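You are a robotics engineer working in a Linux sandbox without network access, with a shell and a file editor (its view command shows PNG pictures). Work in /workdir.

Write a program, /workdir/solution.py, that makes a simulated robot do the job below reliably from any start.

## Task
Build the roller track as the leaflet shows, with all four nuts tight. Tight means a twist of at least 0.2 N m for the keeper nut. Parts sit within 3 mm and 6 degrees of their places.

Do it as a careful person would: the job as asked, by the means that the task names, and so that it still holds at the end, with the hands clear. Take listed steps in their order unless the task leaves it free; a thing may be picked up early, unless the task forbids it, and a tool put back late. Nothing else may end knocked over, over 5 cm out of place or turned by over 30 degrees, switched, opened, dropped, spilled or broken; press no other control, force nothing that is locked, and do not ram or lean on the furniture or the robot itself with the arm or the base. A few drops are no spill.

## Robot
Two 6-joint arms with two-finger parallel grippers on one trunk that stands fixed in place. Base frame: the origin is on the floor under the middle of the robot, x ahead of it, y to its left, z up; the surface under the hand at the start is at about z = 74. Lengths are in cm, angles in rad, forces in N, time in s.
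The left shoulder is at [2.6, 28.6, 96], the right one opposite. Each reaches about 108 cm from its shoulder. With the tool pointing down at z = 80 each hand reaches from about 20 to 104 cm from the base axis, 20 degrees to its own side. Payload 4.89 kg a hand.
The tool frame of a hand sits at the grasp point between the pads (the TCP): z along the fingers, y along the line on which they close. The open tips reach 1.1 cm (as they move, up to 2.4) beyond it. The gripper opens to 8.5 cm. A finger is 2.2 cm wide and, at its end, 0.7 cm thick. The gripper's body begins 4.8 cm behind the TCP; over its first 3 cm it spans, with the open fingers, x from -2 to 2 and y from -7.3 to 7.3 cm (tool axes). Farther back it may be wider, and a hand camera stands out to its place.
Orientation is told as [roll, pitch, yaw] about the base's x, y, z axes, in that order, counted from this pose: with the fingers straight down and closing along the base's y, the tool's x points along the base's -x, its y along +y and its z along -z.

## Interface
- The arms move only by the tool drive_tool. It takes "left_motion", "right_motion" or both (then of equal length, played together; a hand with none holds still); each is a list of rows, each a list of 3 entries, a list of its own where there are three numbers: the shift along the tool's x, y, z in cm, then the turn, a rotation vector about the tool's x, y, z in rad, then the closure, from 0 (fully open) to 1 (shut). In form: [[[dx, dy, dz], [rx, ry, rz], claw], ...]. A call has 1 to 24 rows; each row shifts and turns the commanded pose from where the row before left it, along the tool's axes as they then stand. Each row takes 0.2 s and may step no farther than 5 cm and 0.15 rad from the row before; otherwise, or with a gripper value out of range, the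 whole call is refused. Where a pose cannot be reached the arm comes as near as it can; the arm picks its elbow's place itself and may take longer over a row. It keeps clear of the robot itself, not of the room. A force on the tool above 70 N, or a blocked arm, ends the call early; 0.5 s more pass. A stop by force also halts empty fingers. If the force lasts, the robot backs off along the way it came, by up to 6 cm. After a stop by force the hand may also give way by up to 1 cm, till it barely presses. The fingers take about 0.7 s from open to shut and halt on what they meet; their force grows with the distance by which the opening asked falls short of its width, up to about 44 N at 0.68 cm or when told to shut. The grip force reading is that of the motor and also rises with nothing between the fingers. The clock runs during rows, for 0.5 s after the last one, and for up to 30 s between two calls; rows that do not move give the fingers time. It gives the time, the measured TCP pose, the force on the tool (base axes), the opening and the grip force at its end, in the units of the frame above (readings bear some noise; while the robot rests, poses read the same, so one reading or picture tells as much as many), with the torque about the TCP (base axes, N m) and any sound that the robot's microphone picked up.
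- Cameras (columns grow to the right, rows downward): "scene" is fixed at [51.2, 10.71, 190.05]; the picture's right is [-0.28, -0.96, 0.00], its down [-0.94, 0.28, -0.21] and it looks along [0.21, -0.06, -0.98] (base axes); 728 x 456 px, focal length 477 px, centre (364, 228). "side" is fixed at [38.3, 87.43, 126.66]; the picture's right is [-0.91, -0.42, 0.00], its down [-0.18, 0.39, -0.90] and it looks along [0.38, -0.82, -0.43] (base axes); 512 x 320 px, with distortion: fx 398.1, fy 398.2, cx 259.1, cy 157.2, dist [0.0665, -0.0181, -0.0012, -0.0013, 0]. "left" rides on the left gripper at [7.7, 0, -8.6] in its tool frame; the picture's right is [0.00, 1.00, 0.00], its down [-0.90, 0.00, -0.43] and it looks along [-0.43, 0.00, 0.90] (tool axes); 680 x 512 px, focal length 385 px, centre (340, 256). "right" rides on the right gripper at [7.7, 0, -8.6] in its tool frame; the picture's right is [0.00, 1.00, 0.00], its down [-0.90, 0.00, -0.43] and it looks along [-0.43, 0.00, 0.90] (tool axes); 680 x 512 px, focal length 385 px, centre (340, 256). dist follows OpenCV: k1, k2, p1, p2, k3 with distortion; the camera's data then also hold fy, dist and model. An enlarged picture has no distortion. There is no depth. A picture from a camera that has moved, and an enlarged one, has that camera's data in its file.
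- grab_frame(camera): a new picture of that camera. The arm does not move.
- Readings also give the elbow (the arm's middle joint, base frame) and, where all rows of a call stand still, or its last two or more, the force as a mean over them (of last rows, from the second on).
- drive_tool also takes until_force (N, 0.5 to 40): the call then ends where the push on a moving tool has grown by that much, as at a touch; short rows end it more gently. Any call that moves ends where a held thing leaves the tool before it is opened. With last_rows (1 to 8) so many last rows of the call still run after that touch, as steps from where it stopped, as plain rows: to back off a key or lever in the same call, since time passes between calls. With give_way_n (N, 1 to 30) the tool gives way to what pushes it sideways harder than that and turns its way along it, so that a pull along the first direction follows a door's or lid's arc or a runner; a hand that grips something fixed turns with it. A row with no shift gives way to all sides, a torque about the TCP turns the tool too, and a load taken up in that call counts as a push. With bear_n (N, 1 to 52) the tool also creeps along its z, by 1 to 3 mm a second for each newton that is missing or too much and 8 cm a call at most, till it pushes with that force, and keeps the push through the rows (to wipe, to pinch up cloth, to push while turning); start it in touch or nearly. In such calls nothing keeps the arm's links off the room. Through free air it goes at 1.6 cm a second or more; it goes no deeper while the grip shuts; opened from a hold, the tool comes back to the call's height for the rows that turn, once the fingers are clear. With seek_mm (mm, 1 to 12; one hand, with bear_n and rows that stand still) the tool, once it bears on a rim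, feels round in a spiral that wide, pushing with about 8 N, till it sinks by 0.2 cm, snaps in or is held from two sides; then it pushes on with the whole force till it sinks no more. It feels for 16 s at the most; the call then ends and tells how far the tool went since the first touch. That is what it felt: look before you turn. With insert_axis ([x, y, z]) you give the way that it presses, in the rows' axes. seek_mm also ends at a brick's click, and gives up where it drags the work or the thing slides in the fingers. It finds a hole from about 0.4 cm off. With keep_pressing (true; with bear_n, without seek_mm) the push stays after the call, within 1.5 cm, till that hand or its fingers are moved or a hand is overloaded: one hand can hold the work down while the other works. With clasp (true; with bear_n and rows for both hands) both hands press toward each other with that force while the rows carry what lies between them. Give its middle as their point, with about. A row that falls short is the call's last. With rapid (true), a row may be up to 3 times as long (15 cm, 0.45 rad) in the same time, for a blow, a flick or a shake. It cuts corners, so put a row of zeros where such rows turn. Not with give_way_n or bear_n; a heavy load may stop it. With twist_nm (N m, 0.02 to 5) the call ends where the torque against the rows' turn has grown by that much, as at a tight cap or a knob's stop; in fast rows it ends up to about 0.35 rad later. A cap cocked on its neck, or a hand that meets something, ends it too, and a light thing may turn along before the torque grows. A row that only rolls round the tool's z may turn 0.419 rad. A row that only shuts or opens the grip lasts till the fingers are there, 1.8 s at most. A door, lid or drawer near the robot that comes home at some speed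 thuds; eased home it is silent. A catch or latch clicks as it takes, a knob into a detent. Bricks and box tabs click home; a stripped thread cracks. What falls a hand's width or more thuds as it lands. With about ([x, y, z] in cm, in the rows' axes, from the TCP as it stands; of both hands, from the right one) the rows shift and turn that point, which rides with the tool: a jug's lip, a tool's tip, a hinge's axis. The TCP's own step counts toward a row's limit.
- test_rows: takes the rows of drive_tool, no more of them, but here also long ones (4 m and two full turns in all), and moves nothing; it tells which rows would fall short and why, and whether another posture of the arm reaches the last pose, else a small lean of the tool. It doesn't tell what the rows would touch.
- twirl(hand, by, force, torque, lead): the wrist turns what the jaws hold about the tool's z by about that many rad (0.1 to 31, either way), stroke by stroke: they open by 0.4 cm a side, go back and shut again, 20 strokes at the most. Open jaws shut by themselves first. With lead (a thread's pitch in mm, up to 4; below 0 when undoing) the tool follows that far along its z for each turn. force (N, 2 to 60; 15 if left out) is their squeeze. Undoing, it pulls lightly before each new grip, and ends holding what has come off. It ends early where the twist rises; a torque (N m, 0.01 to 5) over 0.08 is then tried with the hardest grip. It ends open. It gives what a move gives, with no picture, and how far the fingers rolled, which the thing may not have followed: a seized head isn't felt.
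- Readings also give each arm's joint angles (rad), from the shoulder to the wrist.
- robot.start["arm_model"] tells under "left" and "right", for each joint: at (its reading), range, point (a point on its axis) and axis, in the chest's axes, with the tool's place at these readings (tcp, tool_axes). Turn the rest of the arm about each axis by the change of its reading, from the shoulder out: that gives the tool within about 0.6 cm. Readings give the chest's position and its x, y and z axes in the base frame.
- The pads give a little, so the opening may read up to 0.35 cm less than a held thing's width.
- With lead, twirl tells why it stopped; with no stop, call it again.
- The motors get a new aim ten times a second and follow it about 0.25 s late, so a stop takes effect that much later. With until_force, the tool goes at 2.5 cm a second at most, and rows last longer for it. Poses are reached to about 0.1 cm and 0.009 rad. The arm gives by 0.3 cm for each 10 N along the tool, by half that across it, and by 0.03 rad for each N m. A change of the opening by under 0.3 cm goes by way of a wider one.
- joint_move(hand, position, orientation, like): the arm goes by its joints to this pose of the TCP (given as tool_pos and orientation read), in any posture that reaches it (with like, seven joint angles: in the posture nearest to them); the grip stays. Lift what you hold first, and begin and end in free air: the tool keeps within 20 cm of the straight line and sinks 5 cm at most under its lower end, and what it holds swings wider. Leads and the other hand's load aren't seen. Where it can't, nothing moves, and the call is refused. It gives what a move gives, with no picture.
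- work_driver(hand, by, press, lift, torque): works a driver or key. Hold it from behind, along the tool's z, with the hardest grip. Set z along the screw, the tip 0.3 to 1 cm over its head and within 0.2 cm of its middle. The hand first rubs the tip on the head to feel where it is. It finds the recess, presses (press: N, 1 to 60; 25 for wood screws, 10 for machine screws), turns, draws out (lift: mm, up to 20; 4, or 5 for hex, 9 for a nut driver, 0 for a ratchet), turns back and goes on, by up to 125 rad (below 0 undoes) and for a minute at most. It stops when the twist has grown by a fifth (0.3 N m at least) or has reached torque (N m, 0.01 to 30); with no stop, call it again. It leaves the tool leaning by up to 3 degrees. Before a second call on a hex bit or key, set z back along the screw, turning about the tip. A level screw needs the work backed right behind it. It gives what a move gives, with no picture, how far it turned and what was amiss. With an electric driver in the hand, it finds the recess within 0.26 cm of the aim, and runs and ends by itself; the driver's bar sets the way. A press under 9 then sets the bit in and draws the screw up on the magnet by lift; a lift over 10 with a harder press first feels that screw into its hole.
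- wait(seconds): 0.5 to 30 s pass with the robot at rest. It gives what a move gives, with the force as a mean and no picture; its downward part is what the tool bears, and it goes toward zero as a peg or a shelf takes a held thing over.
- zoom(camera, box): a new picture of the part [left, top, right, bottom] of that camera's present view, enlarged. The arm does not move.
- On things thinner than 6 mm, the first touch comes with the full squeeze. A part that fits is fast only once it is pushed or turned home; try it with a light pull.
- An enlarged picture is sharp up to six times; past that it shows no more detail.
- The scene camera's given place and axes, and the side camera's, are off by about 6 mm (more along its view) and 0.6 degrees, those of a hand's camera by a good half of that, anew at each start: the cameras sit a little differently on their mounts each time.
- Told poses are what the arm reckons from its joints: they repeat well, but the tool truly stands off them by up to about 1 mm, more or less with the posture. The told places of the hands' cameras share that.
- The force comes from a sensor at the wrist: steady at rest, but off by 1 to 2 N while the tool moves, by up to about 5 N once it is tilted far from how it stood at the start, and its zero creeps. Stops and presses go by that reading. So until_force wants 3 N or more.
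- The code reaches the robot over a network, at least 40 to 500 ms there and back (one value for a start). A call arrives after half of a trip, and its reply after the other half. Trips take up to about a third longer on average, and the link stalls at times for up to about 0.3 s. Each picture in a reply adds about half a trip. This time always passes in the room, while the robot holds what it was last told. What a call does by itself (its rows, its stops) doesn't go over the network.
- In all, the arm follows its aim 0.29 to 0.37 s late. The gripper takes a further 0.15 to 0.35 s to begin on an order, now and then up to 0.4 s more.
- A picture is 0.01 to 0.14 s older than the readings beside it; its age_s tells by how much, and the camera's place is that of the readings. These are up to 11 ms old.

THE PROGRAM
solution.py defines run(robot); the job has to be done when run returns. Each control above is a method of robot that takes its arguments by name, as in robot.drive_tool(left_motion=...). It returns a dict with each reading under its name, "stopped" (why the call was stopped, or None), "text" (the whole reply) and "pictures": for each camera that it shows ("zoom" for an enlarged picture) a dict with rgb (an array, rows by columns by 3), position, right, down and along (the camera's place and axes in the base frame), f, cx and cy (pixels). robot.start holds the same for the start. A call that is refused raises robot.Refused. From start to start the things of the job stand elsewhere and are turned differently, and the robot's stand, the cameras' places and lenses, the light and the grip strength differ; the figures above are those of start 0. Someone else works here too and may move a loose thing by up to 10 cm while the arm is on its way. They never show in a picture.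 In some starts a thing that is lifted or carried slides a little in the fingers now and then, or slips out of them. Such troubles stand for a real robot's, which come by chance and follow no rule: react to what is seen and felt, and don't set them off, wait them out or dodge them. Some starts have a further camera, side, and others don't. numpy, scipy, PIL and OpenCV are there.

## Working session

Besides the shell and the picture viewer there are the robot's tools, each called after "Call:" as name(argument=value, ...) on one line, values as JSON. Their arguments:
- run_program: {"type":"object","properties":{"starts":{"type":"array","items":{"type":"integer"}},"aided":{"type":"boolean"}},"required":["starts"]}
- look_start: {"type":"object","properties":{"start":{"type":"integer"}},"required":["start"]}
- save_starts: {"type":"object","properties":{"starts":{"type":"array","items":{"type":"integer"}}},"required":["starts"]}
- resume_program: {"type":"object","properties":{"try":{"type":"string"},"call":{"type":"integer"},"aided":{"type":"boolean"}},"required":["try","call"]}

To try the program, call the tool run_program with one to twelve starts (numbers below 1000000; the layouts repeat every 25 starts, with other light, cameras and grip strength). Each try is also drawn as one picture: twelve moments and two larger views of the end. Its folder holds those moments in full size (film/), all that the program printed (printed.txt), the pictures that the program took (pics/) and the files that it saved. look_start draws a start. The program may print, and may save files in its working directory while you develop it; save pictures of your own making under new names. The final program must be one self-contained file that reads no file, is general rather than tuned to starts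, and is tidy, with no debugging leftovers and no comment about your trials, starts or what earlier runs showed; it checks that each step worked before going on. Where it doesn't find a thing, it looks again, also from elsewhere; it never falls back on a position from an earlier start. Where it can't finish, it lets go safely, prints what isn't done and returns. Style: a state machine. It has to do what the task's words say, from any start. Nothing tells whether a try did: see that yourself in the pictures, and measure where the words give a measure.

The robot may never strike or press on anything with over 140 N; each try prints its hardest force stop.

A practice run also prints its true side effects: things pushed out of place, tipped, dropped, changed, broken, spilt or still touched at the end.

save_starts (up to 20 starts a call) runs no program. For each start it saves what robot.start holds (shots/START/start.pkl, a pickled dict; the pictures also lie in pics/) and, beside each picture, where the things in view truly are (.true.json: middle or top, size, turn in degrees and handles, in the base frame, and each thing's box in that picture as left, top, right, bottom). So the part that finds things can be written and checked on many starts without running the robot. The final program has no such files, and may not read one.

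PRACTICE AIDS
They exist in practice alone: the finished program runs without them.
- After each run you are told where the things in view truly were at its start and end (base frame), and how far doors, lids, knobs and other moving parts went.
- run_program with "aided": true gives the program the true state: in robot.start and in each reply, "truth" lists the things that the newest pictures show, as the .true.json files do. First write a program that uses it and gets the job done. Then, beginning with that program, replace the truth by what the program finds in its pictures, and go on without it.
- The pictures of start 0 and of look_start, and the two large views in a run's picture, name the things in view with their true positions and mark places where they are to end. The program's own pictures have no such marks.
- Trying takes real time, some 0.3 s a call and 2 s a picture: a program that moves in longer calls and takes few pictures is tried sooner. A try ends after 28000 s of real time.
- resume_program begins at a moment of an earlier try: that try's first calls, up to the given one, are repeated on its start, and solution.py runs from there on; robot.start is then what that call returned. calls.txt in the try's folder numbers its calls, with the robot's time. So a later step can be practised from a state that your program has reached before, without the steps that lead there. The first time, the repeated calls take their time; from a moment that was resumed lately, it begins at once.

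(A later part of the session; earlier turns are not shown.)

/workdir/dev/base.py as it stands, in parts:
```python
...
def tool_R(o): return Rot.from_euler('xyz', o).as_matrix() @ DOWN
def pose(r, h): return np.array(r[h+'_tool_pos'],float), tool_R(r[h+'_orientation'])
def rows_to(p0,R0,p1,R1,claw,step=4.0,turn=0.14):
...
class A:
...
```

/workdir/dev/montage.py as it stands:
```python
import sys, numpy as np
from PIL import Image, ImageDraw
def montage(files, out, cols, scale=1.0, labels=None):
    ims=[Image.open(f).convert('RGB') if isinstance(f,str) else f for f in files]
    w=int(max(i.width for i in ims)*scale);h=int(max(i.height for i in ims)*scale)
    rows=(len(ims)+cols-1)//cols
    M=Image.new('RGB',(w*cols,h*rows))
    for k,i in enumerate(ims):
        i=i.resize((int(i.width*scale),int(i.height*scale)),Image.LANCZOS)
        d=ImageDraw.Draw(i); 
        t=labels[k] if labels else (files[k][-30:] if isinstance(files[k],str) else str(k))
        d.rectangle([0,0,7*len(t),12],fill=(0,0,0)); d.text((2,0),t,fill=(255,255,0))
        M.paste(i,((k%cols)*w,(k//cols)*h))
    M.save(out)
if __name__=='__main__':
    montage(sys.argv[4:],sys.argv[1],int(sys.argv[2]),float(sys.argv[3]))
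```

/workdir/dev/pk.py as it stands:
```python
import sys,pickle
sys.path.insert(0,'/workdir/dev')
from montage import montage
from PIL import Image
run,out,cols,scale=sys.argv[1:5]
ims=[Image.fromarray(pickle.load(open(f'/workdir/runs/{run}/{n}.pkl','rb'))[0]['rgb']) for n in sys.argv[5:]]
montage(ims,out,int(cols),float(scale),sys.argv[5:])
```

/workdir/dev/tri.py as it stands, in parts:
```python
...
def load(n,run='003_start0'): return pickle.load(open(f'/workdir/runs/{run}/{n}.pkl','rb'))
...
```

View /workdir/dev/m1.png

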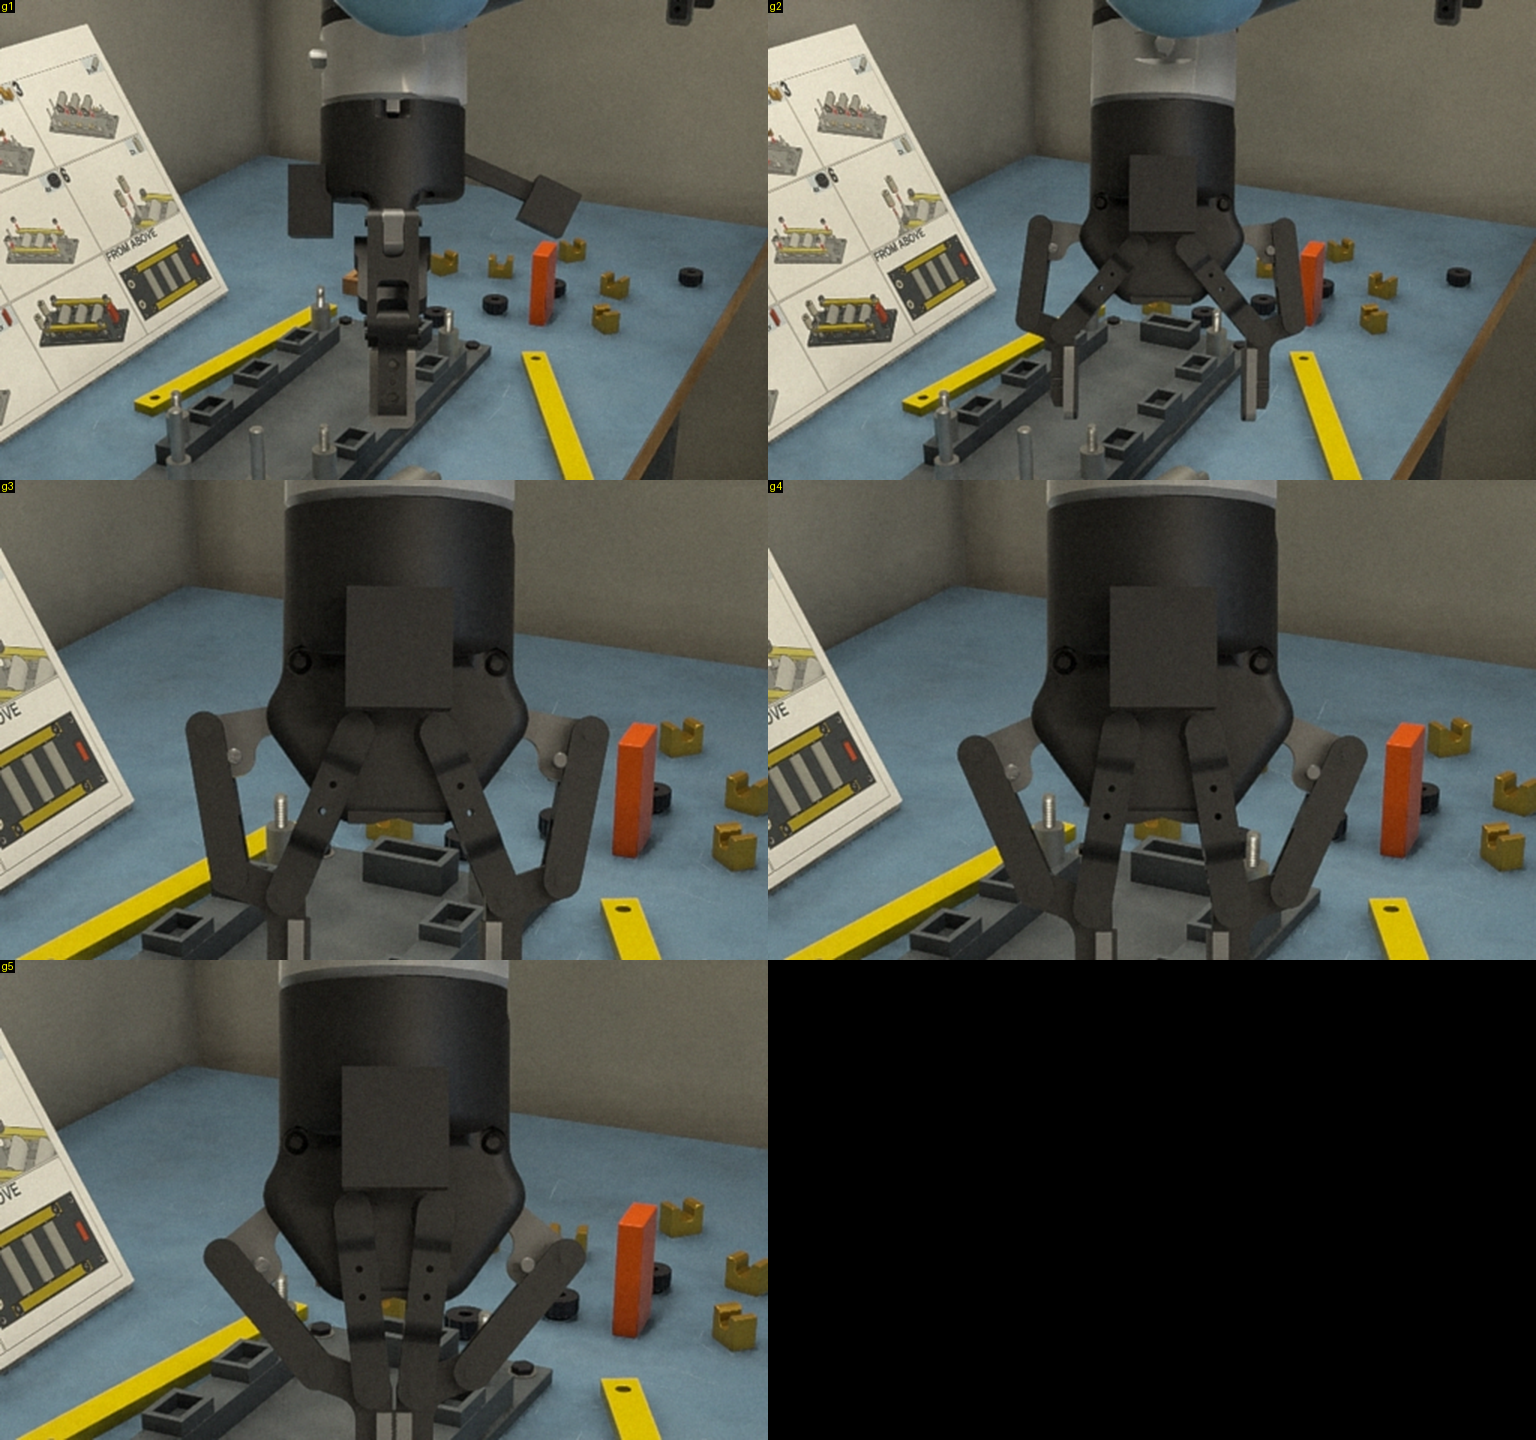

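View /workdir/dev/m2.png

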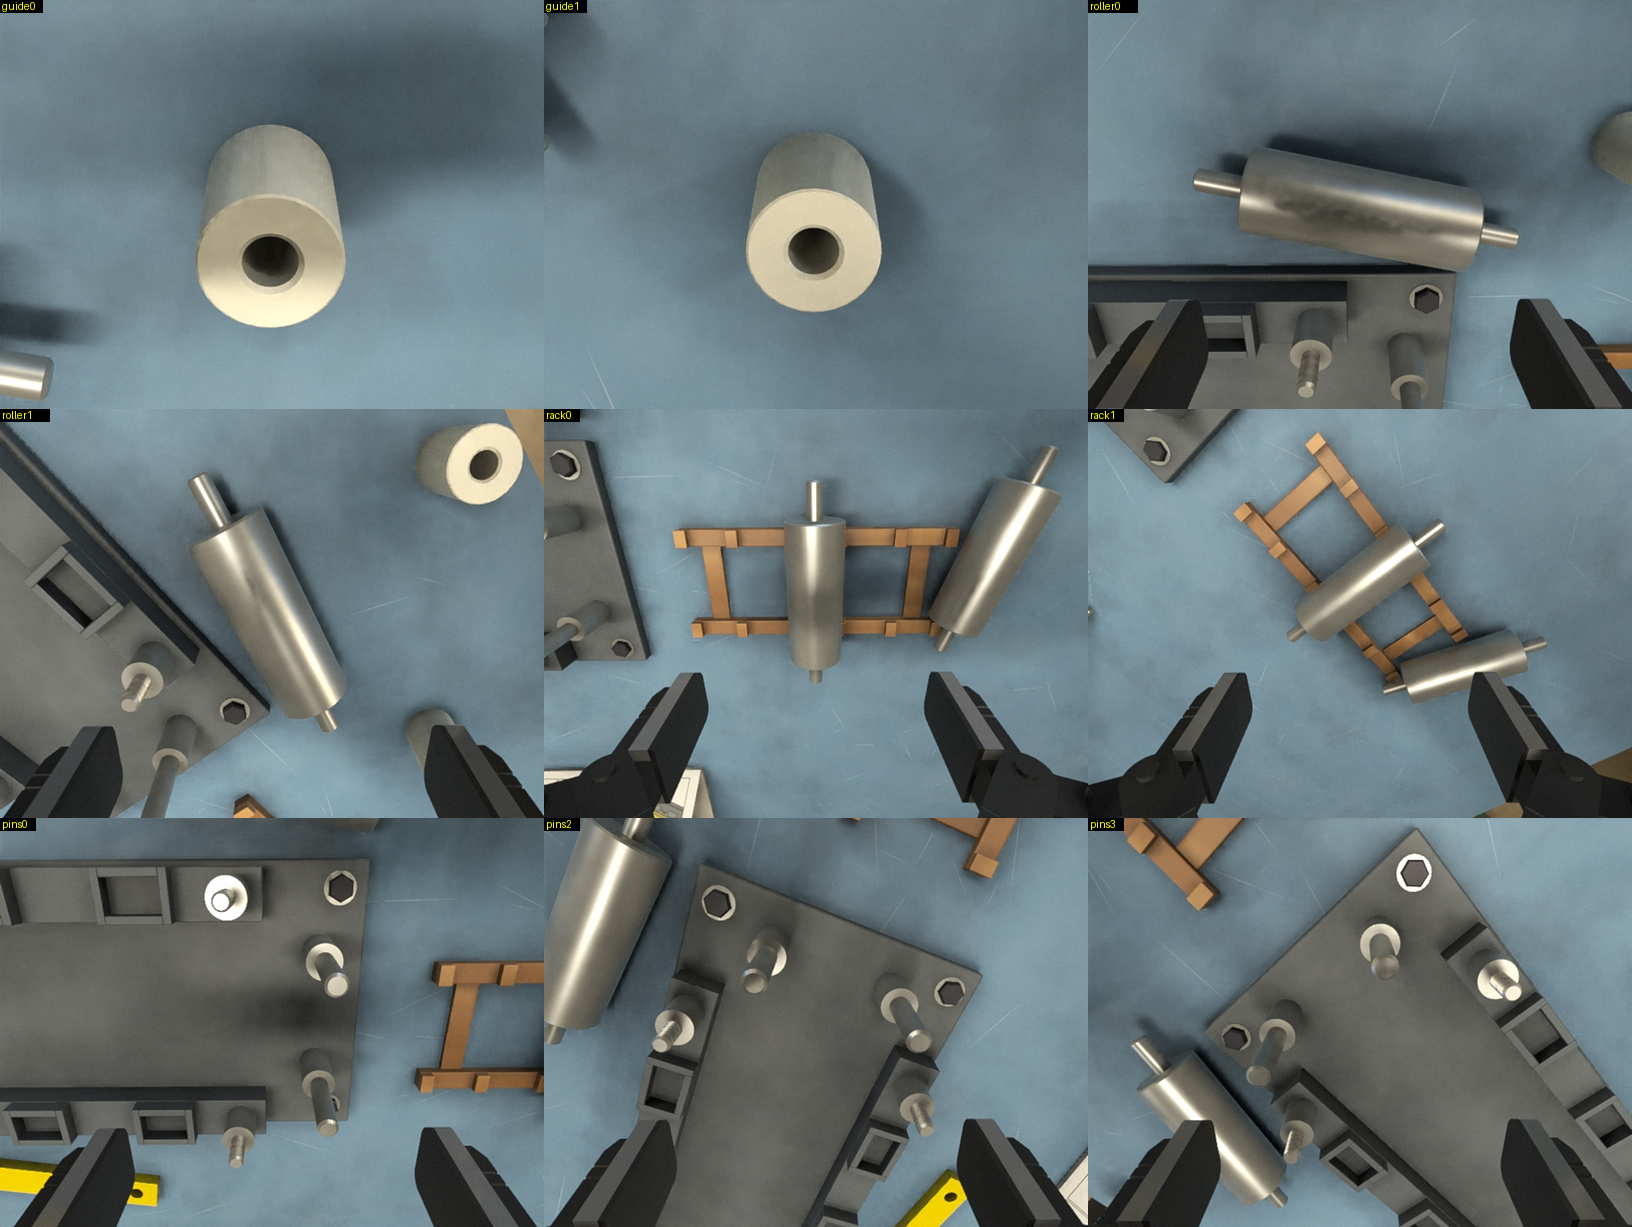

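View /workdir/dev/m3.png

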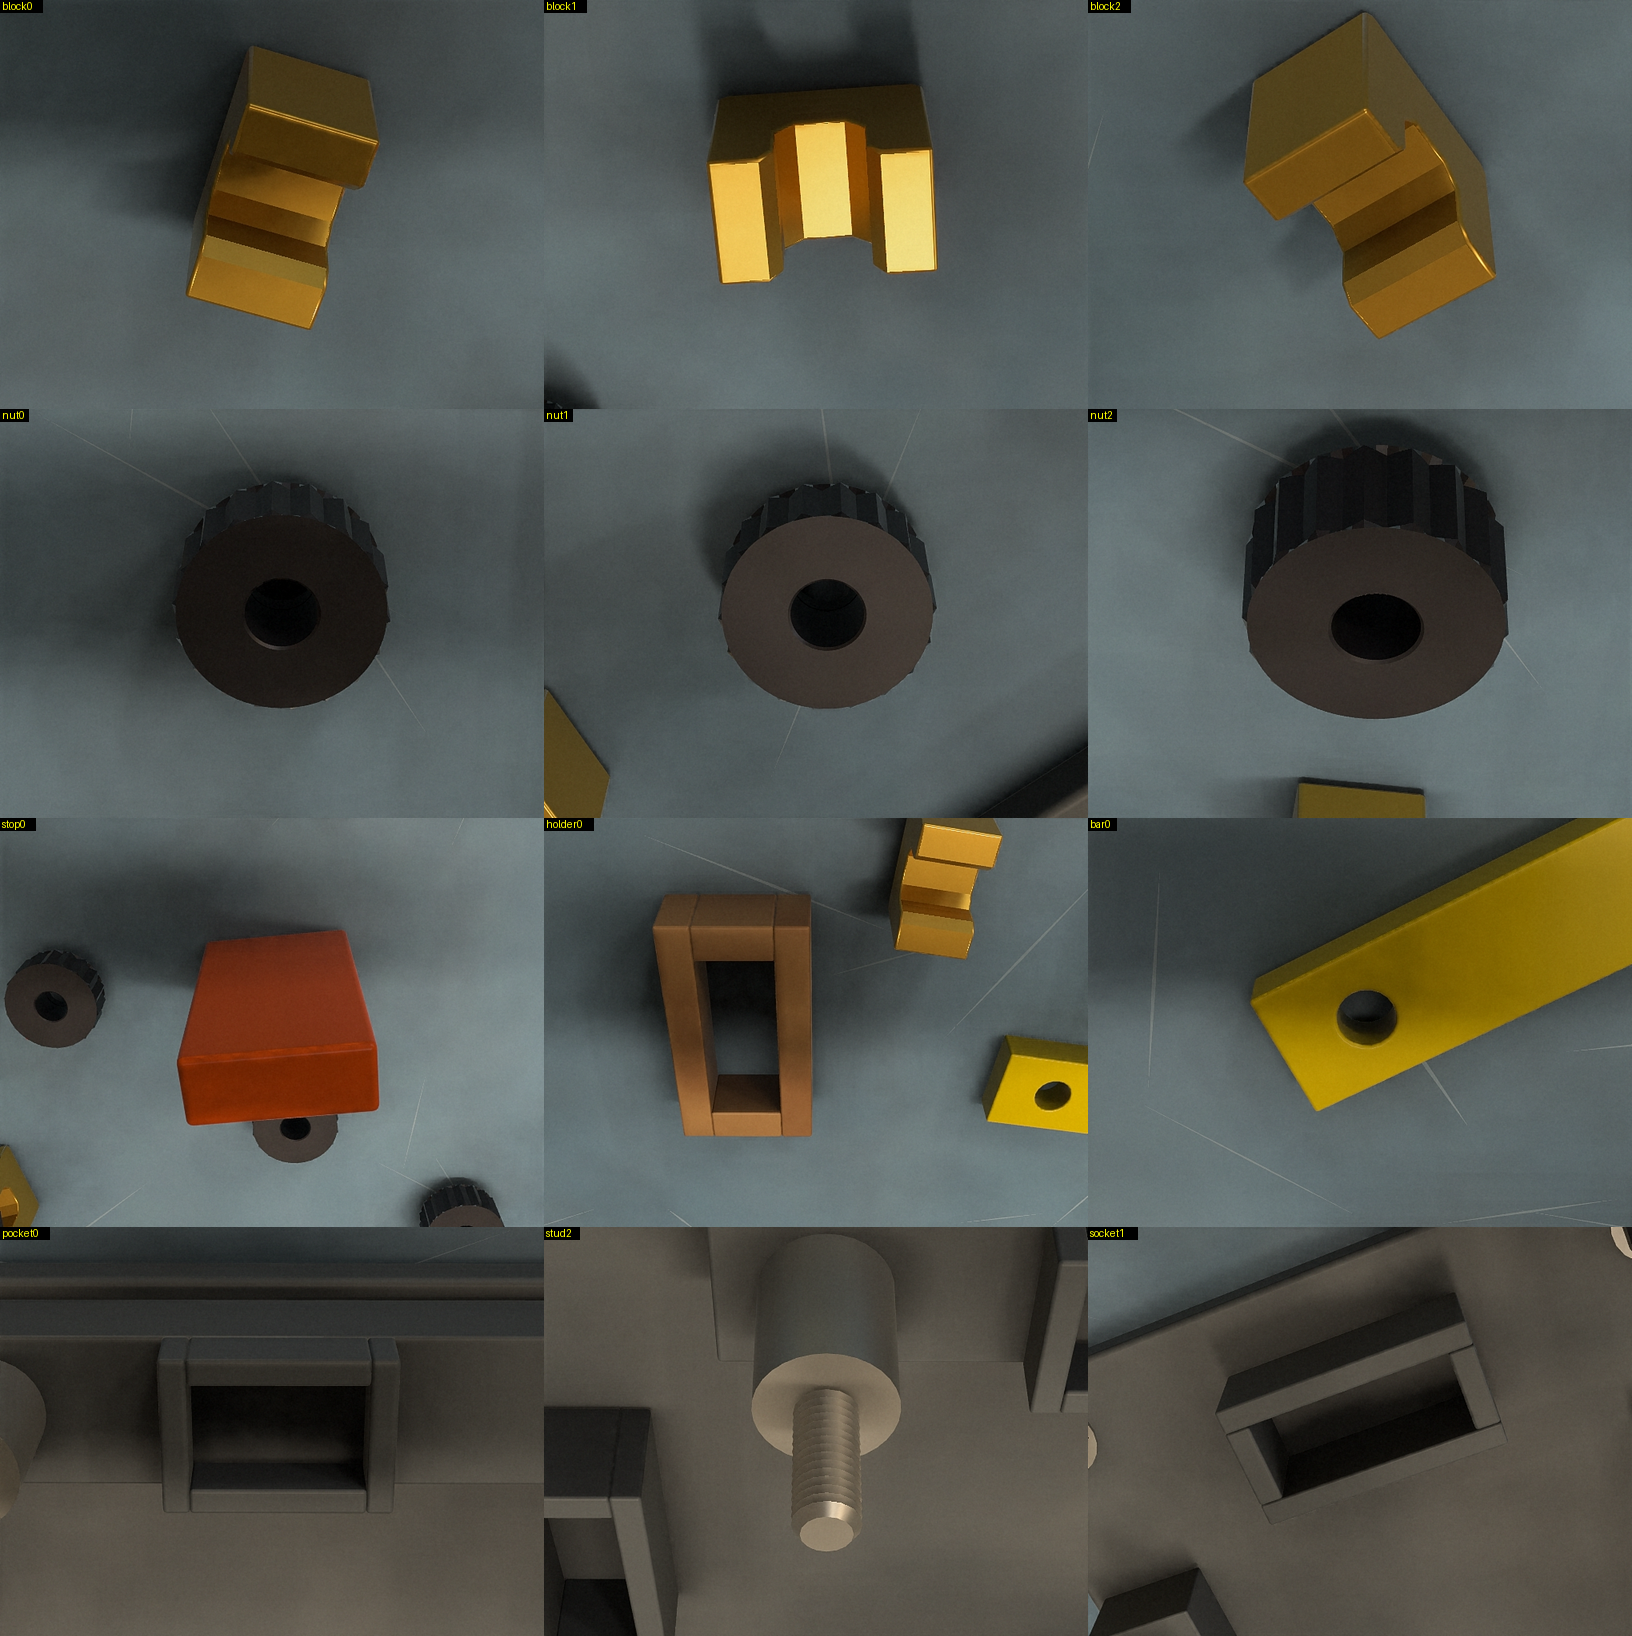

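```bash
cd /workdir; cat > dev/chk.py <<'EOF'
import pickle,glob,numpy as np,sys
sys.path.insert(0,'dev')
from base import *
np.set_printoptions(precision=4,suppress=True,linewidth=200)
for run in ('004_start0','004_start25'):
  for h,names in (('left',['g1c','g2c','guide0','guide1','roller0','rack0','rack1','pins0','pins1','pins2','pins3']),('right',['block0','block1','nut0','nut1','stop0','pocket0','pocket1','socket0','plate0','plate3'])):
    L=[]
    for n in names:
        p,r=pickle.load(open(f'runs/{run}/{n}.pkl','rb'))
        P,R=pose(r,h)
        C=np.stack([p['right'],p['down'],p['along']],1)
        L.append(np.r_[R.T@(p['position']-P), Rot.from_matrix(CAMR@R.T@C).as_rotvec()])
    L=np.array(L);print(run,h,L.mean(0),L.std(0))
for i in range(8):
    s=pickle.load(open(f'shots/{i}/start.pkl','rb'))
    for h in('left','right'):
        p=s['pictures'][h];P,R=pose(s,h);C=np.stack([p['right'],p['down'],p['along']],1)
        print(i,h,np.r_[R.T@(p['position']-P), Rot.from_matrix(CAMR@R.T@C).as_rotvec()],s[h+'_opening'],p['f'])
EOF
python3 dev/chk.py; python3 dev/pk.py 004_start0 dev/m1.png 2 1 g2c g3c g4c g5c; cat runs/004_start25/printed.txt | grep move | head -5
```

```text
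004_start0 left [ 7.5983  0.0439 -8.5648 -0.0001 -0.0003  0.0008] [0.1059 0.1001 0.0225 0.001  0.0011 0.0004]
004_start0 right [ 7.6645  0.0313 -8.5893  0.0002 -0.0004  0.0015] [0.025  0.0335 0.026  0.0009 0.0006 0.0006]
004_start25 left [ 7.664   0.0905 -8.56   -0.0014 -0.0001 -0.0013] [0.0912 0.1008 0.0218 0.0009 0.0013 0.0009]
004_start25 right [ 7.6965  0.0482 -8.6035 -0.0012 -0.0006 -0.0005] [0.0395 0.0298 0.0175 0.0013 0.0014 0.0007]
0 left [ 7.57    0.13   -8.56   -0.0003 -0.0015  0.0007] 8.53 385.2
0 right [ 7.68    0.06   -8.6     0.0003 -0.0008  0.0005] 8.53 385.2
1 left [ 7.53    0.01   -8.6     0.0019  0.0004  0.0013] 8.53 385.2
1 right [ 7.66    0.02   -8.59    0.0017  0.0009  0.0011] 8.53 385.2
2 left [ 7.5932 -0.1376 -8.5855 -0.0025 -0.0018  0.0005] 8.52 385.2
2 right [ 7.6172 -0.0072 -8.6048 -0.0027 -0.0002  0.0004] 8.52 385.2
3 left [ 7.7829 -0.1271 -8.5653 -0.0006  0.0013  0.0014] 8.51 385.2
3 right [ 7.7    -0.0328 -8.6101 -0.0001 -0.0002  0.0008] 8.51 385.2
4 left [ 7.66   -0.1586 -8.5698 -0.0016  0.0003  0.0005] 8.53 385.2
4 right [ 7.6572 -0.05   -8.6047 -0.0017  0.0005 -0.0005] 8.53 385.2
5 left [ 7.8128  0.0257 -8.5856  0.0011 -0.0006 -0.0001] 8.51 385.2
5 right [ 7.6999 -0.0282 -8.5901 -0.0005 -0.0012 -0.0012] 8.51 385.2
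6 left [ 7.7    -0.12   -8.57   -0.0015  0.0009 -0.0002] 8.51 385.2
6 right [ 7.6701 -0.0247 -8.61   -0.0021  0.0003  0.0006] 8.51 385.2
7 left [ 7.5697  0.118  -8.5603 -0.0009  0.0012  0.0018] 8.52 385.2
7 right [ 7.69    0.05   -8.6    -0.0023  0.0005  0.0009] 8.52 385.2
move left [64.2  31.07 95.18] -> [64.15 31.1  95.17] rot err [-0.004 -0.001 -0.001] F [-0.2, -0.1, 0.9] op 8.51 None clk 1.8 real 1.6 []
move left [64.2  31.07 95.18] -> [64.18 31.07 95.16] rot err [0.004 0.003 0.005] F [-0.1, 0.0, 0.5] op 8.51 None clk 6.8 real 2.8 []
move left [64.2  31.07 95.18] -> [64.17 31.06 95.26] rot err [-0.004 -0.001  0.003] F [-0.3, -0.2, 0.5] op 5.52 None clk 10.3 real 1.1 []
move left [64.2  31.07 95.18] -> [64.22 31.07 95.16] rot err [ 0.004  0.003 -0.006] F [-0.7, 0.1, 0.2] op 3.04 None clk 13.7 real 1.5 []
move left [64.2  31.07 95.18] -> [64.21 31.08 95.17] rot err [-0.004 -0.002  0.003] F [-0.4, -0.1, 0.4] op 0.0 None clk 17.2 real 1.5 []
```

View /workdir/dev/m1.png

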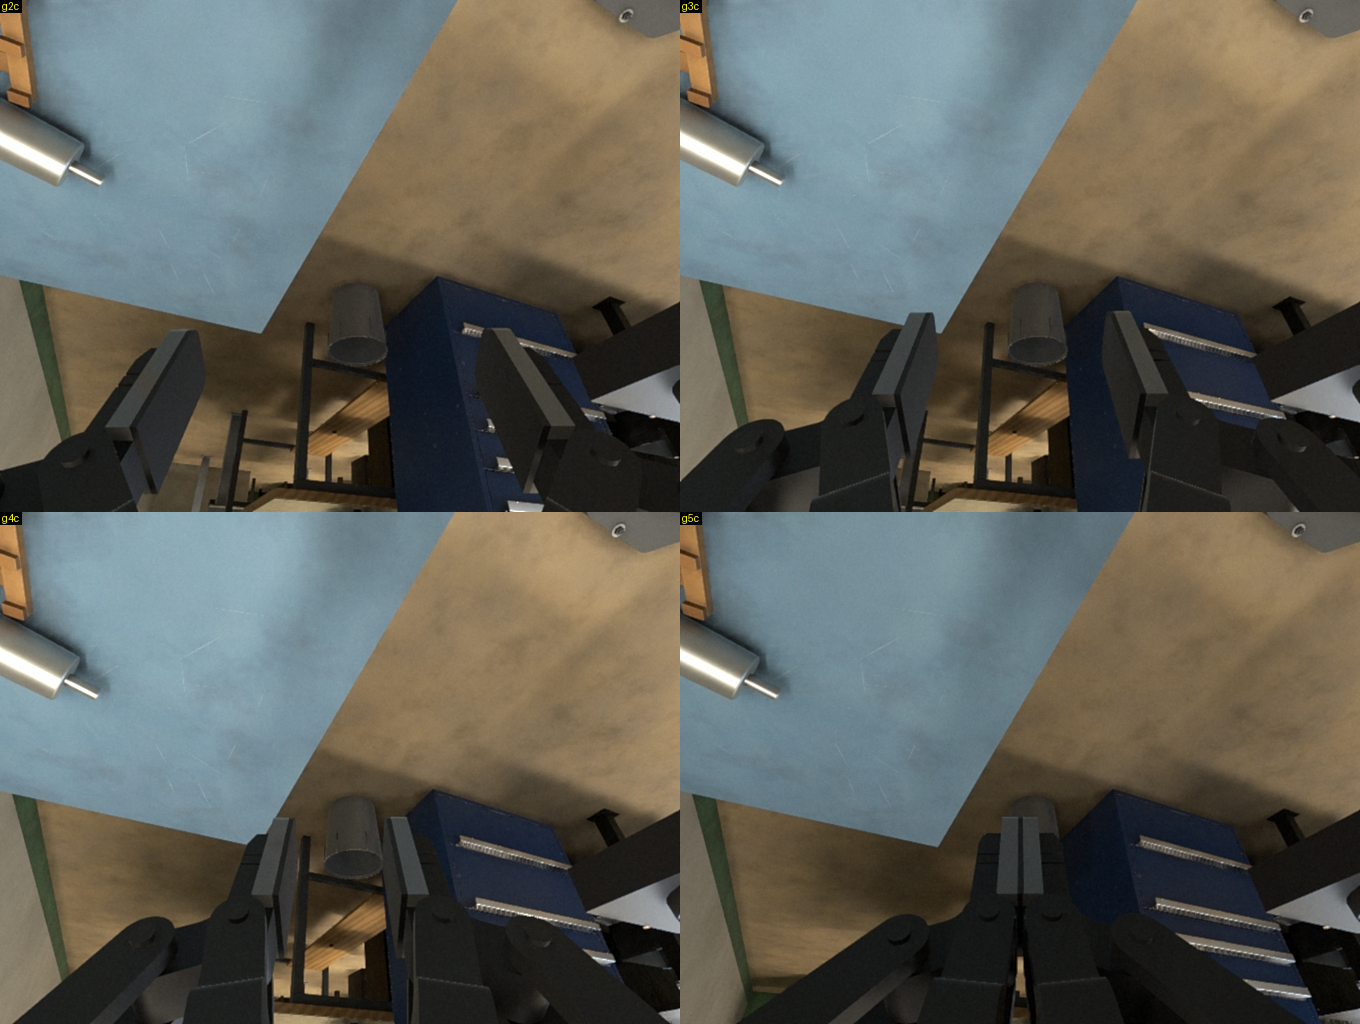

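```bash
mkdir -p /workdir/src; cd /workdir; cat > src/a_geom.py <<'EOF'
import itertools
import math

import cv2
import numpy as np
from scipy import ndimage
from scipy.spatial.transform import Rotation

cv2.setNumThreads(1)

# ----------------------------------------------------------------------------------------------
# Geometry. A pose is a 4 x 4 matrix; lengths are in cm.
# ----------------------------------------------------------------------------------------------

X, Y, Z = np.eye(3)


def pose(position=(0, 0, 0), rotation=None):
    T = np.eye(4)
    T[:3, 3] = position
    if rotation is not None:
        T[:3, :3] = rotation
    return T


def rot(vector):
    return cv2.Rodrigues(np.array(vector, float))[0]


def rotvec(R):
    return Rotation.from_matrix(R[:3, :3]).as_rotvec()


def turn(vector):
    return pose(rotation=rot(vector))


def inv(T):
    return pose(-T[:3, :3].T @ T[:3, 3], T[:3, :3].T)


def apply(T, points):
    return np.asarray(points, float) @ T[:3, :3].T + T[:3, 3]


def shifted(T, vector):
    return pose(T[:3, 3] + vector, T[:3, :3])


def norm(v):
    return np.linalg.norm(v, axis=-1)


def unit(v):
    return v / np.maximum(norm(v), 1e-9)[..., None]


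def angle_between(A, B):
    """The angle of the turn from one pose to another."""
    return math.acos(np.clip((np.sum(A[:3, :3] * B[:3, :3]) - 1) / 2, -1, 1))


def box(x, y, z):
    """A box between the given (low, high) limits."""
    limits = np.array([x, y, z], float)
    return limits.mean(1), abs(limits[:, 1] - limits[:, 0]) / 2, (False, False, False)


def rod(x, y, z, radius):
    """A cylinder; the coordinate that is given as (low, high) limits is its axis."""
    is_round = tuple(np.isscalar(v) for v in (x, y, z))
    centre, half, _ = box(*[(v - radius, v + radius) if np.isscalar(v) else v for v in (x, y, z)])
    return centre, half, is_round


def circle(centre, half, axis, side, step):
    """Points, tangents and outward directions of one rim of a cylinder."""
    u, v = np.eye(3)[(axis + 1) % 3], np.eye(3)[(axis + 2) % 3]
    radius = half @ u
    a = np.linspace(0, 2 * np.pi, max(12, int(2 * np.pi * radius / step)), endpoint=False)[:, None]
    out = np.cos(a) * u + np.sin(a) * v
    along = side * np.eye(3)[axis]
    return centre + radius * out + half * along, np.cross(along, out), out, np.tile(along, (len(a), 1))


def segment(a, b, step):
    """Points and tangents along a straight edge, without its very ends."""
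    a, b = np.array(a, float), np.array(b, float)
    n = max(2, int(norm(b - a) / step))
    s = (np.arange(n)[:, None] + 1) / (n + 1)
    return a + s * (b - a), np.tile(unit(b - a), (n, 1))


class Shape:
    """A union of boxes and cylinders, with bores; it knows the edges that it shows to an eye."""

    def __init__(self, solids, step=0.2, bores=(), lines=None):
        self.centre, self.half, self.round = (np.array(v) for v in zip(*solids))
        self.is_round = self.round.any(1)
        self.radius = (self.half * self.round).max(1)
        self.step = step
        self.low, self.high = (self.centre - self.half).min(0), (self.centre + self.half).max(0)
        self.reach = norm(np.maximum(-self.low, self.high))
        self.hulls = []
        edges = []
        for centre, half, is_round in solids:
            rims = self._rims(centre, half, is_round)
            self.hulls.append(np.vstack([rim[0] for rim in rims]) if any(is_round) else
                              centre + half * np.array(list(itertools.product((-1, 1), repeat=3))))
            edges += [self._creases(*rim) for rim in rims]
        if lines is not None:
            edges = [segment(a, b, step) for a, b in lines]
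        for bore in bores:
            edges += [rim[:2] for rim in self._rims(*bore)]
        self.points, self.tangents = (np.vstack(v) for v in zip(*edges))
        self.corners = np.vstack(self.hulls)

    def _rims(self, centre, half, is_round):
        if any(is_round):
            return [circle(centre, half, is_round.index(False), side, self.step) for side in (-1, 1)]
        rims = []
        for axis, s, t in itertools.product(range(3), (-1, 1), (-1, 1)):
            e, u, v = np.eye(3)[axis], s * np.eye(3)[(axis + 1) % 3], t * np.eye(3)[(axis + 2) % 3]
            points, tangents = segment(centre + half * (u + v - e), centre + half * (u + v + e), self.step)
            rims.append((points, tangents, np.tile(u, (len(points), 1)), np.tile(v, (len(points), 1))))
        return rims

    def _creases(self, points, tangents, u, v):
        """Keeps the parts of an edge that are neither buried nor flush with a neighbouring solid."""
        filled = sum((self.distance(points + 0.02 * (s * u + t * v)) < 0).astype(int)
                     for s in (-1, 1) for t in (-1, 1))
        return points[filled % 2 == 1], tangents[filled % 2 == 1]

    def distance(self, points, which=slice(None)):
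        """Signed distance of points from the surface."""
        d = points[:, None] - self.centre[which]
        rounded = self.round[which]
        radial = np.sqrt(((d * rounded) ** 2).sum(2)) - self.radius[which]
        q = np.where(rounded, -1e3, abs(d) - self.half[which])
        radial = np.where(self.is_round[which], radial, -1e3)
        outside = np.sqrt((np.maximum(q, 0) ** 2).sum(2) + np.maximum(radial, 0) ** 2)
        return (outside + np.minimum(np.maximum(q.max(2), radial), 0)).min(1)

    def hides(self, eye, points, shrink=0.015):
        """Which of the points lie behind (or in) the shape, seen from the eye."""
        ray = (points - eye)[:, None]
        ray = np.where(abs(ray) < 1e-9, 1e-9, ray)
        start = eye - self.centre
        half = self.half - shrink
        a, b = (-half - start) / ray, (half - start) / ray
        enter, leave = np.minimum(a, b).max(2), np.maximum(a, b).min(2)
        k = self.is_round
        if k.any():
            flat, offset = ray * self.round[k], start[k] * self.round[k]
            qa, qb = (flat ** 2).sum(2), (flat * offset).sum(2)
            disc = qb ** 2 - qa * ((offset ** 2).sum(1) - (self.radius[k] - shrink) ** 2)
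            root = np.sqrt(np.maximum(disc, 0))
            enter[:, k] = np.maximum(enter[:, k], (-qb - root) / qa)
            leave[:, k] = np.where(disc > 0, np.minimum(leave[:, k], (-qb + root) / qa), -1)
        return ((enter < leave) & (enter < 1) & (leave > 0)).any(1)

    def edges(self, eye):
        """Points and tangents of the creases and of the cylinders' outlines, hidden ones included."""
        parts = [(self.points, self.tangents)]
        for k in np.flatnonzero(self.is_round):
            axis = 1.0 - self.round[k]
            towards = (eye - self.centre[k]) * self.round[k]
            ratio = self.radius[k] / max(norm(towards), 1e-6)
            if ratio < 0.9:
                towards = unit(towards)
                across = np.cross(axis, towards) * math.sqrt(1 - ratio ** 2)
                for side in (-1, 1):
                    middle = self.centre[k] + self.radius[k] * (ratio * towards + side * across)
                    parts.append(segment(middle - self.half[k] * axis, middle + self.half[k] * axis, self.step))
        return (np.vstack(v) for v in zip(*parts))
EOF
cat > dev/core.py <<'EOF'
import sys,pickle
exec(open('/workdir/src/a_geom.py').read())
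np.set_printoptions(precision=3,suppress=True,linewidth=200)
DOWN=np.diag([-1.,1.,-1.])
def tool_pose(r,h): return pose(r[h+'_tool_pos'],Rotation.from_euler('xyz',r[h+'_orientation']).as_matrix()@DOWN)
def told_cam(p):
    R=np.stack([p['right'],p['down'],p['along']],1); u,s,v=np.linalg.svd(R); return pose(p['position'],u@v)
a=math.atan2(0.4295,0.903)
MOUNT=pose([7.69,0,-8.6],np.array([[0,1,0],[-math.cos(a),0,-math.sin(a)],[-math.sin(a),0,math.cos(a)]]).T)
class View:
    def __init__(s,p,T):
        s.rgb=p['rgb'];s.f=p['f'];s.c=np.array([p['cx'],p['cy']])-0.5;s.T=T
        s.feat=cv2.GaussianBlur(np.log(s.rgb.astype(np.float32)+25),(0,0),0.7)
        s.H,s.W=s.rgb.shape[:2]
    def proj(s,Pc): return s.c+s.f*Pc[:,:2]/Pc[:,2:]
def visible(view,shape,T,occl=()):
    C=inv(view.T)@T
    eye=inv(C)[:3,3]
    P,Tn=shape.edges(eye)
    Pc=apply(C,P); ok=Pc[:,2]>1
    uv=view.proj(np.where(ok[:,None],Pc,1)); ok&=(uv>3).all(1)&(uv<[view.W-4,view.H-4]).all(1)
    P,Tn=P[ok],Tn[ok]
    ok=~shape.hides(eye,P)
    for sh,To in occl:
        O=inv(To)@T
        ok&=~sh.hides(apply(O,eye),apply(O,P),-0.05)
    P,Tn=P[ok],Tn[ok]
    uv=view.proj(apply(C,P)); t=view.proj(apply(C,P+0.01*Tn))-uv
    ok=norm(t)>0.01*0.25*view.f/apply(C,P)[:,2]
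    t=unit(t)
    return P[ok],uv[ok],np.stack([-t[:,1],t[:,0]],1)[ok]
def search(view,uv,n,r):
    step=max(0.5,r/12); k=int(round(r/step))
    s=np.arange(-k-2,k+3)*step
    t=np.stack([n[:,1],-n[:,0]],1)
    prof=0
    for o in (-1.3,0,1.3):
        m=(uv[:,None]+s[None,:,None]*n[:,None]+o*t[:,None]).astype(np.float32)
        prof=prof+cv2.remap(view.feat,m,None,cv2.INTER_LINEAR,borderMode=cv2.BORDER_REPLICATE)/3
    g=norm(prof[:,2:]-prof[:,:-2])/(2*min(step,1))
    mid=g[:,1:-1]; peak=(mid>=g[:,:-2])&(mid>=g[:,2:])
    ss=s[2:-2]
    sc=np.where(peak,np.minimum(mid,0.25)**0.7*(1-0.6*(ss/r)**2),0)
    i=sc.argmax(1); j=np.arange(len(uv))
    a,b,c=g[j,i],g[j,i+1],g[j,i+2]
    off=ss[i]+step*np.clip(0.5*(a-c)/np.minimum(a-2*b+c,-1e-9),-1,1)
    return off,np.where(sc[j,i]>0,b,0)
def draw(view,items,gain=1.4,scale=1):
    im=np.clip(view.rgb*gain,0,255).astype(np.uint8)
    if scale!=1: im=cv2.resize(im,None,fx=scale,fy=scale,interpolation=cv2.INTER_CUBIC)
    for sh,T,col in items:
        P,uv,n=visible(view,sh,T)
        for u,v in (uv+0.5)*scale-0.5: im[int(round(v)),int(round(u))]=col
    return im
def load(n,run): return pickle.load(open(f'/workdir/runs/{run}/{n}.pkl','rb'))
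EOF
cat > dev/ba.py <<'EOF'
import sys; sys.path.insert(0,'/workdir/dev')
from core import *
from PIL import Image
from montage import montage
def walls(x,y,ix,iy,t,z):
    return [box((x-ix-t,x-ix),(y-iy-t,y+iy+t),z),box((x+ix,x+ix+t),(y-iy-t,y+iy+t),z),box((x-ix,x+ix),(y-iy-t,y-iy),z),box((x-ix,x+ix),(y+iy,y+iy+t),z)]
D=dict(px=8.0,py0=-18.9,py1=18.9,pz=0.8,rx=6.5,rw=1.2,ry=13.6,rz=2.5,ps=7.5,ix=0.85,iy=1.35,wt=0.4,wz=3.6,sy=12.0,sr=0.9,sz=4.8,tr=0.4,tz=6.7,
 gx=3.5,gy=16.5,gr=0.8,gz=3.9,hr=0.45,hz=8.1,ky=-16.1,kix=2.05,kiy=0.85,kt=0.5,kz=2.8,bx=6.6,by=17.4,br=0.8,bz=0.95)
def plate_solids(d):
    g=type('g',(),d)
    S=[box((-g.px,g.px),(g.py0,g.py1),(0,g.pz))]
    for s in(-1,1):
        S.append(box((s*g.rx-g.rw,s*g.rx+g.rw),(-g.ry,g.ry),(g.pz,g.rz)))
        for y in(-g.ps,0,g.ps): S+=walls(s*g.rx,y,g.ix,g.iy,g.wt,(g.rz,g.wz))
        for t in(-1,1):
            S+=[rod(s*g.rx,t*g.sy,(g.rz,g.sz),g.sr),rod(s*g.rx,t*g.sy,(g.sz,g.tz),g.tr),rod(s*g.bx,t*g.by,(g.pz,g.bz),g.br)]
        S+=[rod(s*g.gx,g.gy,(g.pz,g.gz),g.gr),rod(s*g.gx,g.gy,(g.gz,g.hz),g.hr)]
    S+=walls(0,g.ky,g.kix,g.kiy,g.kt,(g.pz,g.kz))
    return S
def fingers(op):
    z=-3.75+1.1
    return Shape([b for s in(-1,1) for b in (box((-1.1,1.1),(s*op/2,s*(op/2+0.75)),(z,1.1)),box((-0.8,0.8),(s*(op/2+0.7),s*(op/2+1.4)),(z,0.6)),box((-2,2),(s*(op/2-0.3),s*7.6),(-8,z)))])
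def owner(shape,P):
    d=np.stack([abs(shape.distance(P,slice(k,k+1))) for k in range(len(shape.centre))],1)
    e=np.stack([np.sort(abs(abs(P-shape.centre[k])-shape.half[k]),1)[:,1] if not shape.is_round[k] else abs(norm((P-shape.centre[k])*shape.round[k])-shape.radius[k]) for k in range(len(shape.centre))],1)
    k=(d+e).argmin(1); return k,(P-shape.centre[k])/shape.half[k]
def jac_pose(view,Pc,n):
    # d(n.uv)/d(point in cam)
    z=Pc[:,2:]; g=np.c_[n,-(n*Pc[:,:2]).sum(1)/z[:,0]]*view.f/z
    return g
def solve(views,hands,build,D,free,T0,radii,sig_t=0.05,sig_r=0.001,mount=None,verbose=True,fixT=False):
    """views: list of (View, Ttool or cam, mountkey). unknown: object pose (6 w/ tilt prior), mounts, per-view noise, dims"""
    D=dict(D);T=T0.copy(); keys=sorted(set(v.key for v in views))
    M={k:(mount[k].copy() if mount else np.eye(4)) for k in keys}
    for v in views: v.e=getattr(v,'e',np.zeros(6))
    nv=len(views);nd=len(free);N=6+nd+6*len(keys)+6*nv
    def ex(e): return pose(e[:3],rot(e[3:]))
    for r in radii:
        sol=build(D);shape=Shape(sol,0.15)
        dS=[]
        for k in free:
            d2=dict(D);d2[k]+=0.01;s2=build(d2)
            dS.append((np.array([b[0]-a[0] for a,b in zip(sol,s2)])/0.01,np.array([b[1]-a[1] for a,b in zip(sol,s2)])/0.01))
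        H=np.zeros((N,N));g=np.zeros(N);stats=[]
        for i,v in enumerate(views):
            v.T=v.base@ex(v.e)@M[v.key]@MOUNT
            P,uv,n=visible(v,shape,T,[(fingers(8.53),v.base)])
            if len(P)<10: stats.append((0,0));continue
            scale=v.f/385*18/np.median(apply(inv(v.T)@T,P)[:,2])
            rr=max(2,r*scale)
            off,st=search(v,uv,n,rr)
            w=np.clip(st/0.06,0,1)/(1+(off/(0.3*rr))**2)**2
            Pw=apply(T,P);Pc=apply(inv(v.T),Pw)
            gw=jac_pose(v,Pc,n)@v.T[:3,:3].T
            J=np.zeros((len(P),N))
            J[:,:3]=gw;J[:,3:6]=np.cross(Pw-T[:3,3],gw)
            k,u=owner(shape,P)
            for j,(dc,dh) in enumerate(dS): J[:,6+j]=((dc[k]+dh[k]*u)@T[:3,:3].T*gw).sum(1)
            gt=gw@v.base[:3,:3];Pt=apply(inv(v.base),Pw)
            Jt=-np.c_[gt,np.cross(Pt,gt)]
            a=6+nd+6*keys.index(v.key);J[:,a:a+6]=Jt
            a=6+nd+6*len(keys)+6*i;J[:,a:a+6]=Jt
            w=w/(max(1,scale**0.5)*1.5)**2
            H+=J.T@(J*w[:,None]);g+=J.T@(w*off)
            stats.append((len(P),np.sqrt((w*off**2).sum()/w.sum())))
            pw=1/np.r_[[sig_t]*3,[sig_r]*3]**2
            H[a:a+6,a:a+6]+=np.diag(pw);g[a:a+6]-=pw*v.e
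        H+=np.eye(N)*(1.0 if r<6 else 30)
        H[3,3]+=1e12;H[4,4]+=1e12
        if fixT: H[2,2]+=1e12
        if mount is not None:
            for a in range(6+nd,6+nd+6*len(keys)): H[a,a]+=1e12
        x=np.linalg.solve(H,g)
        T=pose(T[:3,3]+x[:3],rot(x[3:6])@T[:3,:3])
        for j,k in enumerate(free): D[k]+=x[6+j]
        for j,k in enumerate(keys): M[k]=ex(x[6+nd+6*j:12+nd+6*j])@M[k]
        for i,v in enumerate(views): a=6+nd+6*len(keys)+6*i;v.e=v.e+x[a:a+6]
    for v in views: v.T=v.base@ex(v.e)@M[v.key]@MOUNT
    if verbose:
        print('T',T[:3,3],rotvec(T)); print({k:round(D[k],3) for k in free})
        for k in keys: print(k,M[k][:3,3],rotvec(M[k])*57.3)
        for v,s in zip(views,stats): print(v.name,v.e[:3],v.e[3:]*57.3,s[0],round(s[1],2))
    return D,T,M
def getviews(run,names,mode):
    V=[]
    for h,n in names:
        p,r=load(n,run);v=View(p,None)
        v.base=tool_pose(r,h) if mode=='tool' else told_cam(p)@inv(MOUNT)
        v.key=h;v.name=n;v.r=r;V.append(v)
    return V
NAMES=[('left',n) for n in 'roller0 roller1 pins0 pins1 pins2 pins3'.split()]+[('right',n) for n in 'pocket0 pocket1 pocket2 pocket3 stud0 stud1 stud2 socket0 socket1 socket2 plate0 plate1 plate2 plate3'.split()]
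if __name__=='__main__':
    run=sys.argv[1];mode=sys.argv[2]
    V=getviews(run,NAMES,mode)
    D1,T,M=solve(V,None,plate_solids,D,[],pose([85,0,74]),[14,12,10,8,8,6,6],0.02,0.0005)
    for v in V: v.base=v.base; 
    D1,T,M=solve(V,None,plate_solids,D,list(D),T,[14,12,10,8,6,5,4,4,3,3,2,2,2,1.5,1.5,1.5])
    pickle.dump((D1,T,M),open(f'/workdir/dev/ba_{run}_{mode}.pkl','wb'))
    sh=Shape(plate_solids(D1),0.1)
    montage([Image.fromarray(draw(v,[(sh,T,(255,0,0))])) for v in V if v.name in('pins0','pins2','pocket1','stud2','socket1','plate3')],'/workdir/dev/m1.png',2,1)
EOF
time python3 dev/ba.py 004_start0 tool
```

```text
T [84.984 -0.038 74.023] [ 0. -0.  0.]
{}
left [ 0.101 -0.035  0.173] [ 0.003  0.046 -0.017]
right [-0.22  -0.134  0.088] [-0.331  0.061 -0.24 ]
roller0 [-0.083 -0.007 -0.026] [-0.004 -0.025 -0.001] 996 1.74
roller1 [-0.043 -0.055 -0.043] [ 0.043 -0.007 -0.026] 1116 1.33
pins0 [-0.089 -0.009  0.147] [-0.023 -0.022 -0.016] 2006 1.3
pins1 [ 0.121  0.08  -0.036] [-0.014  0.08   0.016] 1685 0.91
pins2 [ 0.043 -0.034 -0.032] [ 0.022 -0.008  0.017] 1918 1.02
pins3 [ 0.051  0.025 -0.01 ] [-0.023 -0.016  0.01 ] 2281 0.96
pocket0 [ 0.022 -0.026  0.046] [ 0.01   0.024 -0.009] 505 3.11
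pocket1 [-0.03   0.069  0.028] [ 0.009 -0.016  0.034] 455 3.27
pocket2 [0.12  0.105 0.082] [-0.033  0.035  0.002] 463 4.13
pocket3 [-0.021 -0.045  0.075] [ 0.005 -0.005  0.017] 507 3.52
stud0 [-0.021 -0.068  0.016] [ 0.024  0.009 -0.039] 610 3.14
stud1 [-0.006  0.024 -0.012] [0.02  0.008 0.011] 588 3.43
stud2 [ 0.023 -0.03   0.111] [-0.051 -0.027 -0.115] 377 3.46
socket0 [-0.052  0.018 -0.01 ] [-0.012 -0.025  0.029] 435 1.56
socket1 [-0.139  0.016  0.013] [ 0.    -0.068 -0.006] 524 1.84
socket2 [-0.02  -0.017 -0.011] [ 0.031 -0.03   0.015] 452 1.35
plate0 [ 0.101 -0.039  0.024] [0.    0.086 0.055] 4338 0.67
plate1 [ 0.138  0.003 -0.079] [0.01  0.125 0.041] 3496 0.7
plate2 [-0.064 -0.018 -0.145] [ 0.019 -0.059 -0.043] 3604 0.69
plate3 [-0.048  0.008 -0.138] [-0.032 -0.057  0.006] 3206 0.64
T [84.947 -0.029 74.712] [ 0.    -0.     0.004]
{'px': np.float64(7.754), 'py0': np.float64(-19.057), 'py1': np.float64(18.997), 'pz': np.float64(0.044), 'rx': np.float64(6.493), 'rw': np.float64(1.251), 'ry': np.float64(13.481), 'rz': np.float64(1.852), 'ps': np.float64(7.409), 'ix': np.float64(0.866), 'iy': np.float64(1.366), 'wt': np.float64(0.393), 'wz': np.float64(2.845), 'sy': np.float64(11.971), 'sr': np.float64(0.912), 'sz': np.float64(4.116), 'tr': np.float64(0.404), 'tz': np.float64(5.953), 'gx': np.float64(3.439), 'gy': np.float64(16.511), 'gr': np.float64(0.913), 'gz': np.float64(3.107), 'hr': np.float64(0.494), 'hz': np.float64(7.233), 'ky': np.float64(-16.227), 'kix': np.float64(2.084), 'kiy': np.float64(0.86), 'kt': np.float64(0.491), 'kz': np.float64(2.048), 'bx': np.float64(6.599), 'by': np.float64(17.541), 'br': np.float64(0.75), 'bz': np.float64(0.395)}
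left [ 0.042 -0.093  0.222] [-0.004  0.329 -0.064]
right [-0.135 -0.025  0.078] [ 0.159 -0.228 -0.352]
roller0 [-0.313 -0.057 -0.094] [ 0.051 -0.073 -0.014] 870 0.34
roller1 [-0.167 -0.1   -0.079] [ 0.038 -0.049 -0.013] 987 0.35
pins0 [0.031 0.025 0.267] [-0.068  0.035  0.041] 1980 0.41
pins1 [ 0.219  0.163 -0.042] [-0.059  0.06  -0.011] 1775 0.31
pins2 [ 0.162 -0.013 -0.024] [0.022 0.013 0.012] 1915 0.29
pins3 [ 0.067 -0.017 -0.028] [ 0.016  0.014 -0.015] 2200 0.3
pocket0 [0.007 0.004 0.011] [-0.     0.012 -0.013] 356 0.72
pocket1 [-0.094  0.072 -0.03 ] [-0.009 -0.019  0.009] 317 0.56
pocket2 [0.197 0.118 0.101] [-0.02   0.04  -0.002] 323 1.0
pocket3 [-0.029 -0.037  0.057] [ 0.006 -0.012 -0.005] 355 0.56
stud0 [-0.053 -0.09  -0.008] [ 0.016 -0.003 -0.011] 513 0.58
stud1 [-0.083  0.011  0.035] [ 0.026 -0.032  0.035] 438 0.51
stud2 [-0.011 -0.074  0.015] [-0.022 -0.001 -0.024] 379 0.59
socket0 [-0.099 -0.118  0.047] [ 0.019 -0.011  0.003] 498 0.49
socket1 [-0.059 -0.074  0.03 ] [ 0.013 -0.023  0.014] 517 0.57
socket2 [-0.113 -0.068 -0.087] [ 0.029 -0.048  0.002] 543 0.52
plate0 [0.175 0.013 0.117] [0.021 0.078 0.026] 3985 0.41
plate1 [ 0.236  0.053 -0.083] [-0.041  0.086 -0.029] 3365 0.36
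plate2 [-0.044  0.06  -0.112] [ 0.018 -0.04  -0.012] 3505 0.28
plate3 [-0.032  0.129 -0.093] [-0.056 -0.027  0.006] 3144 0.29
real	0m38.862s
user	1m5.893s
sys	0m0.890s
```

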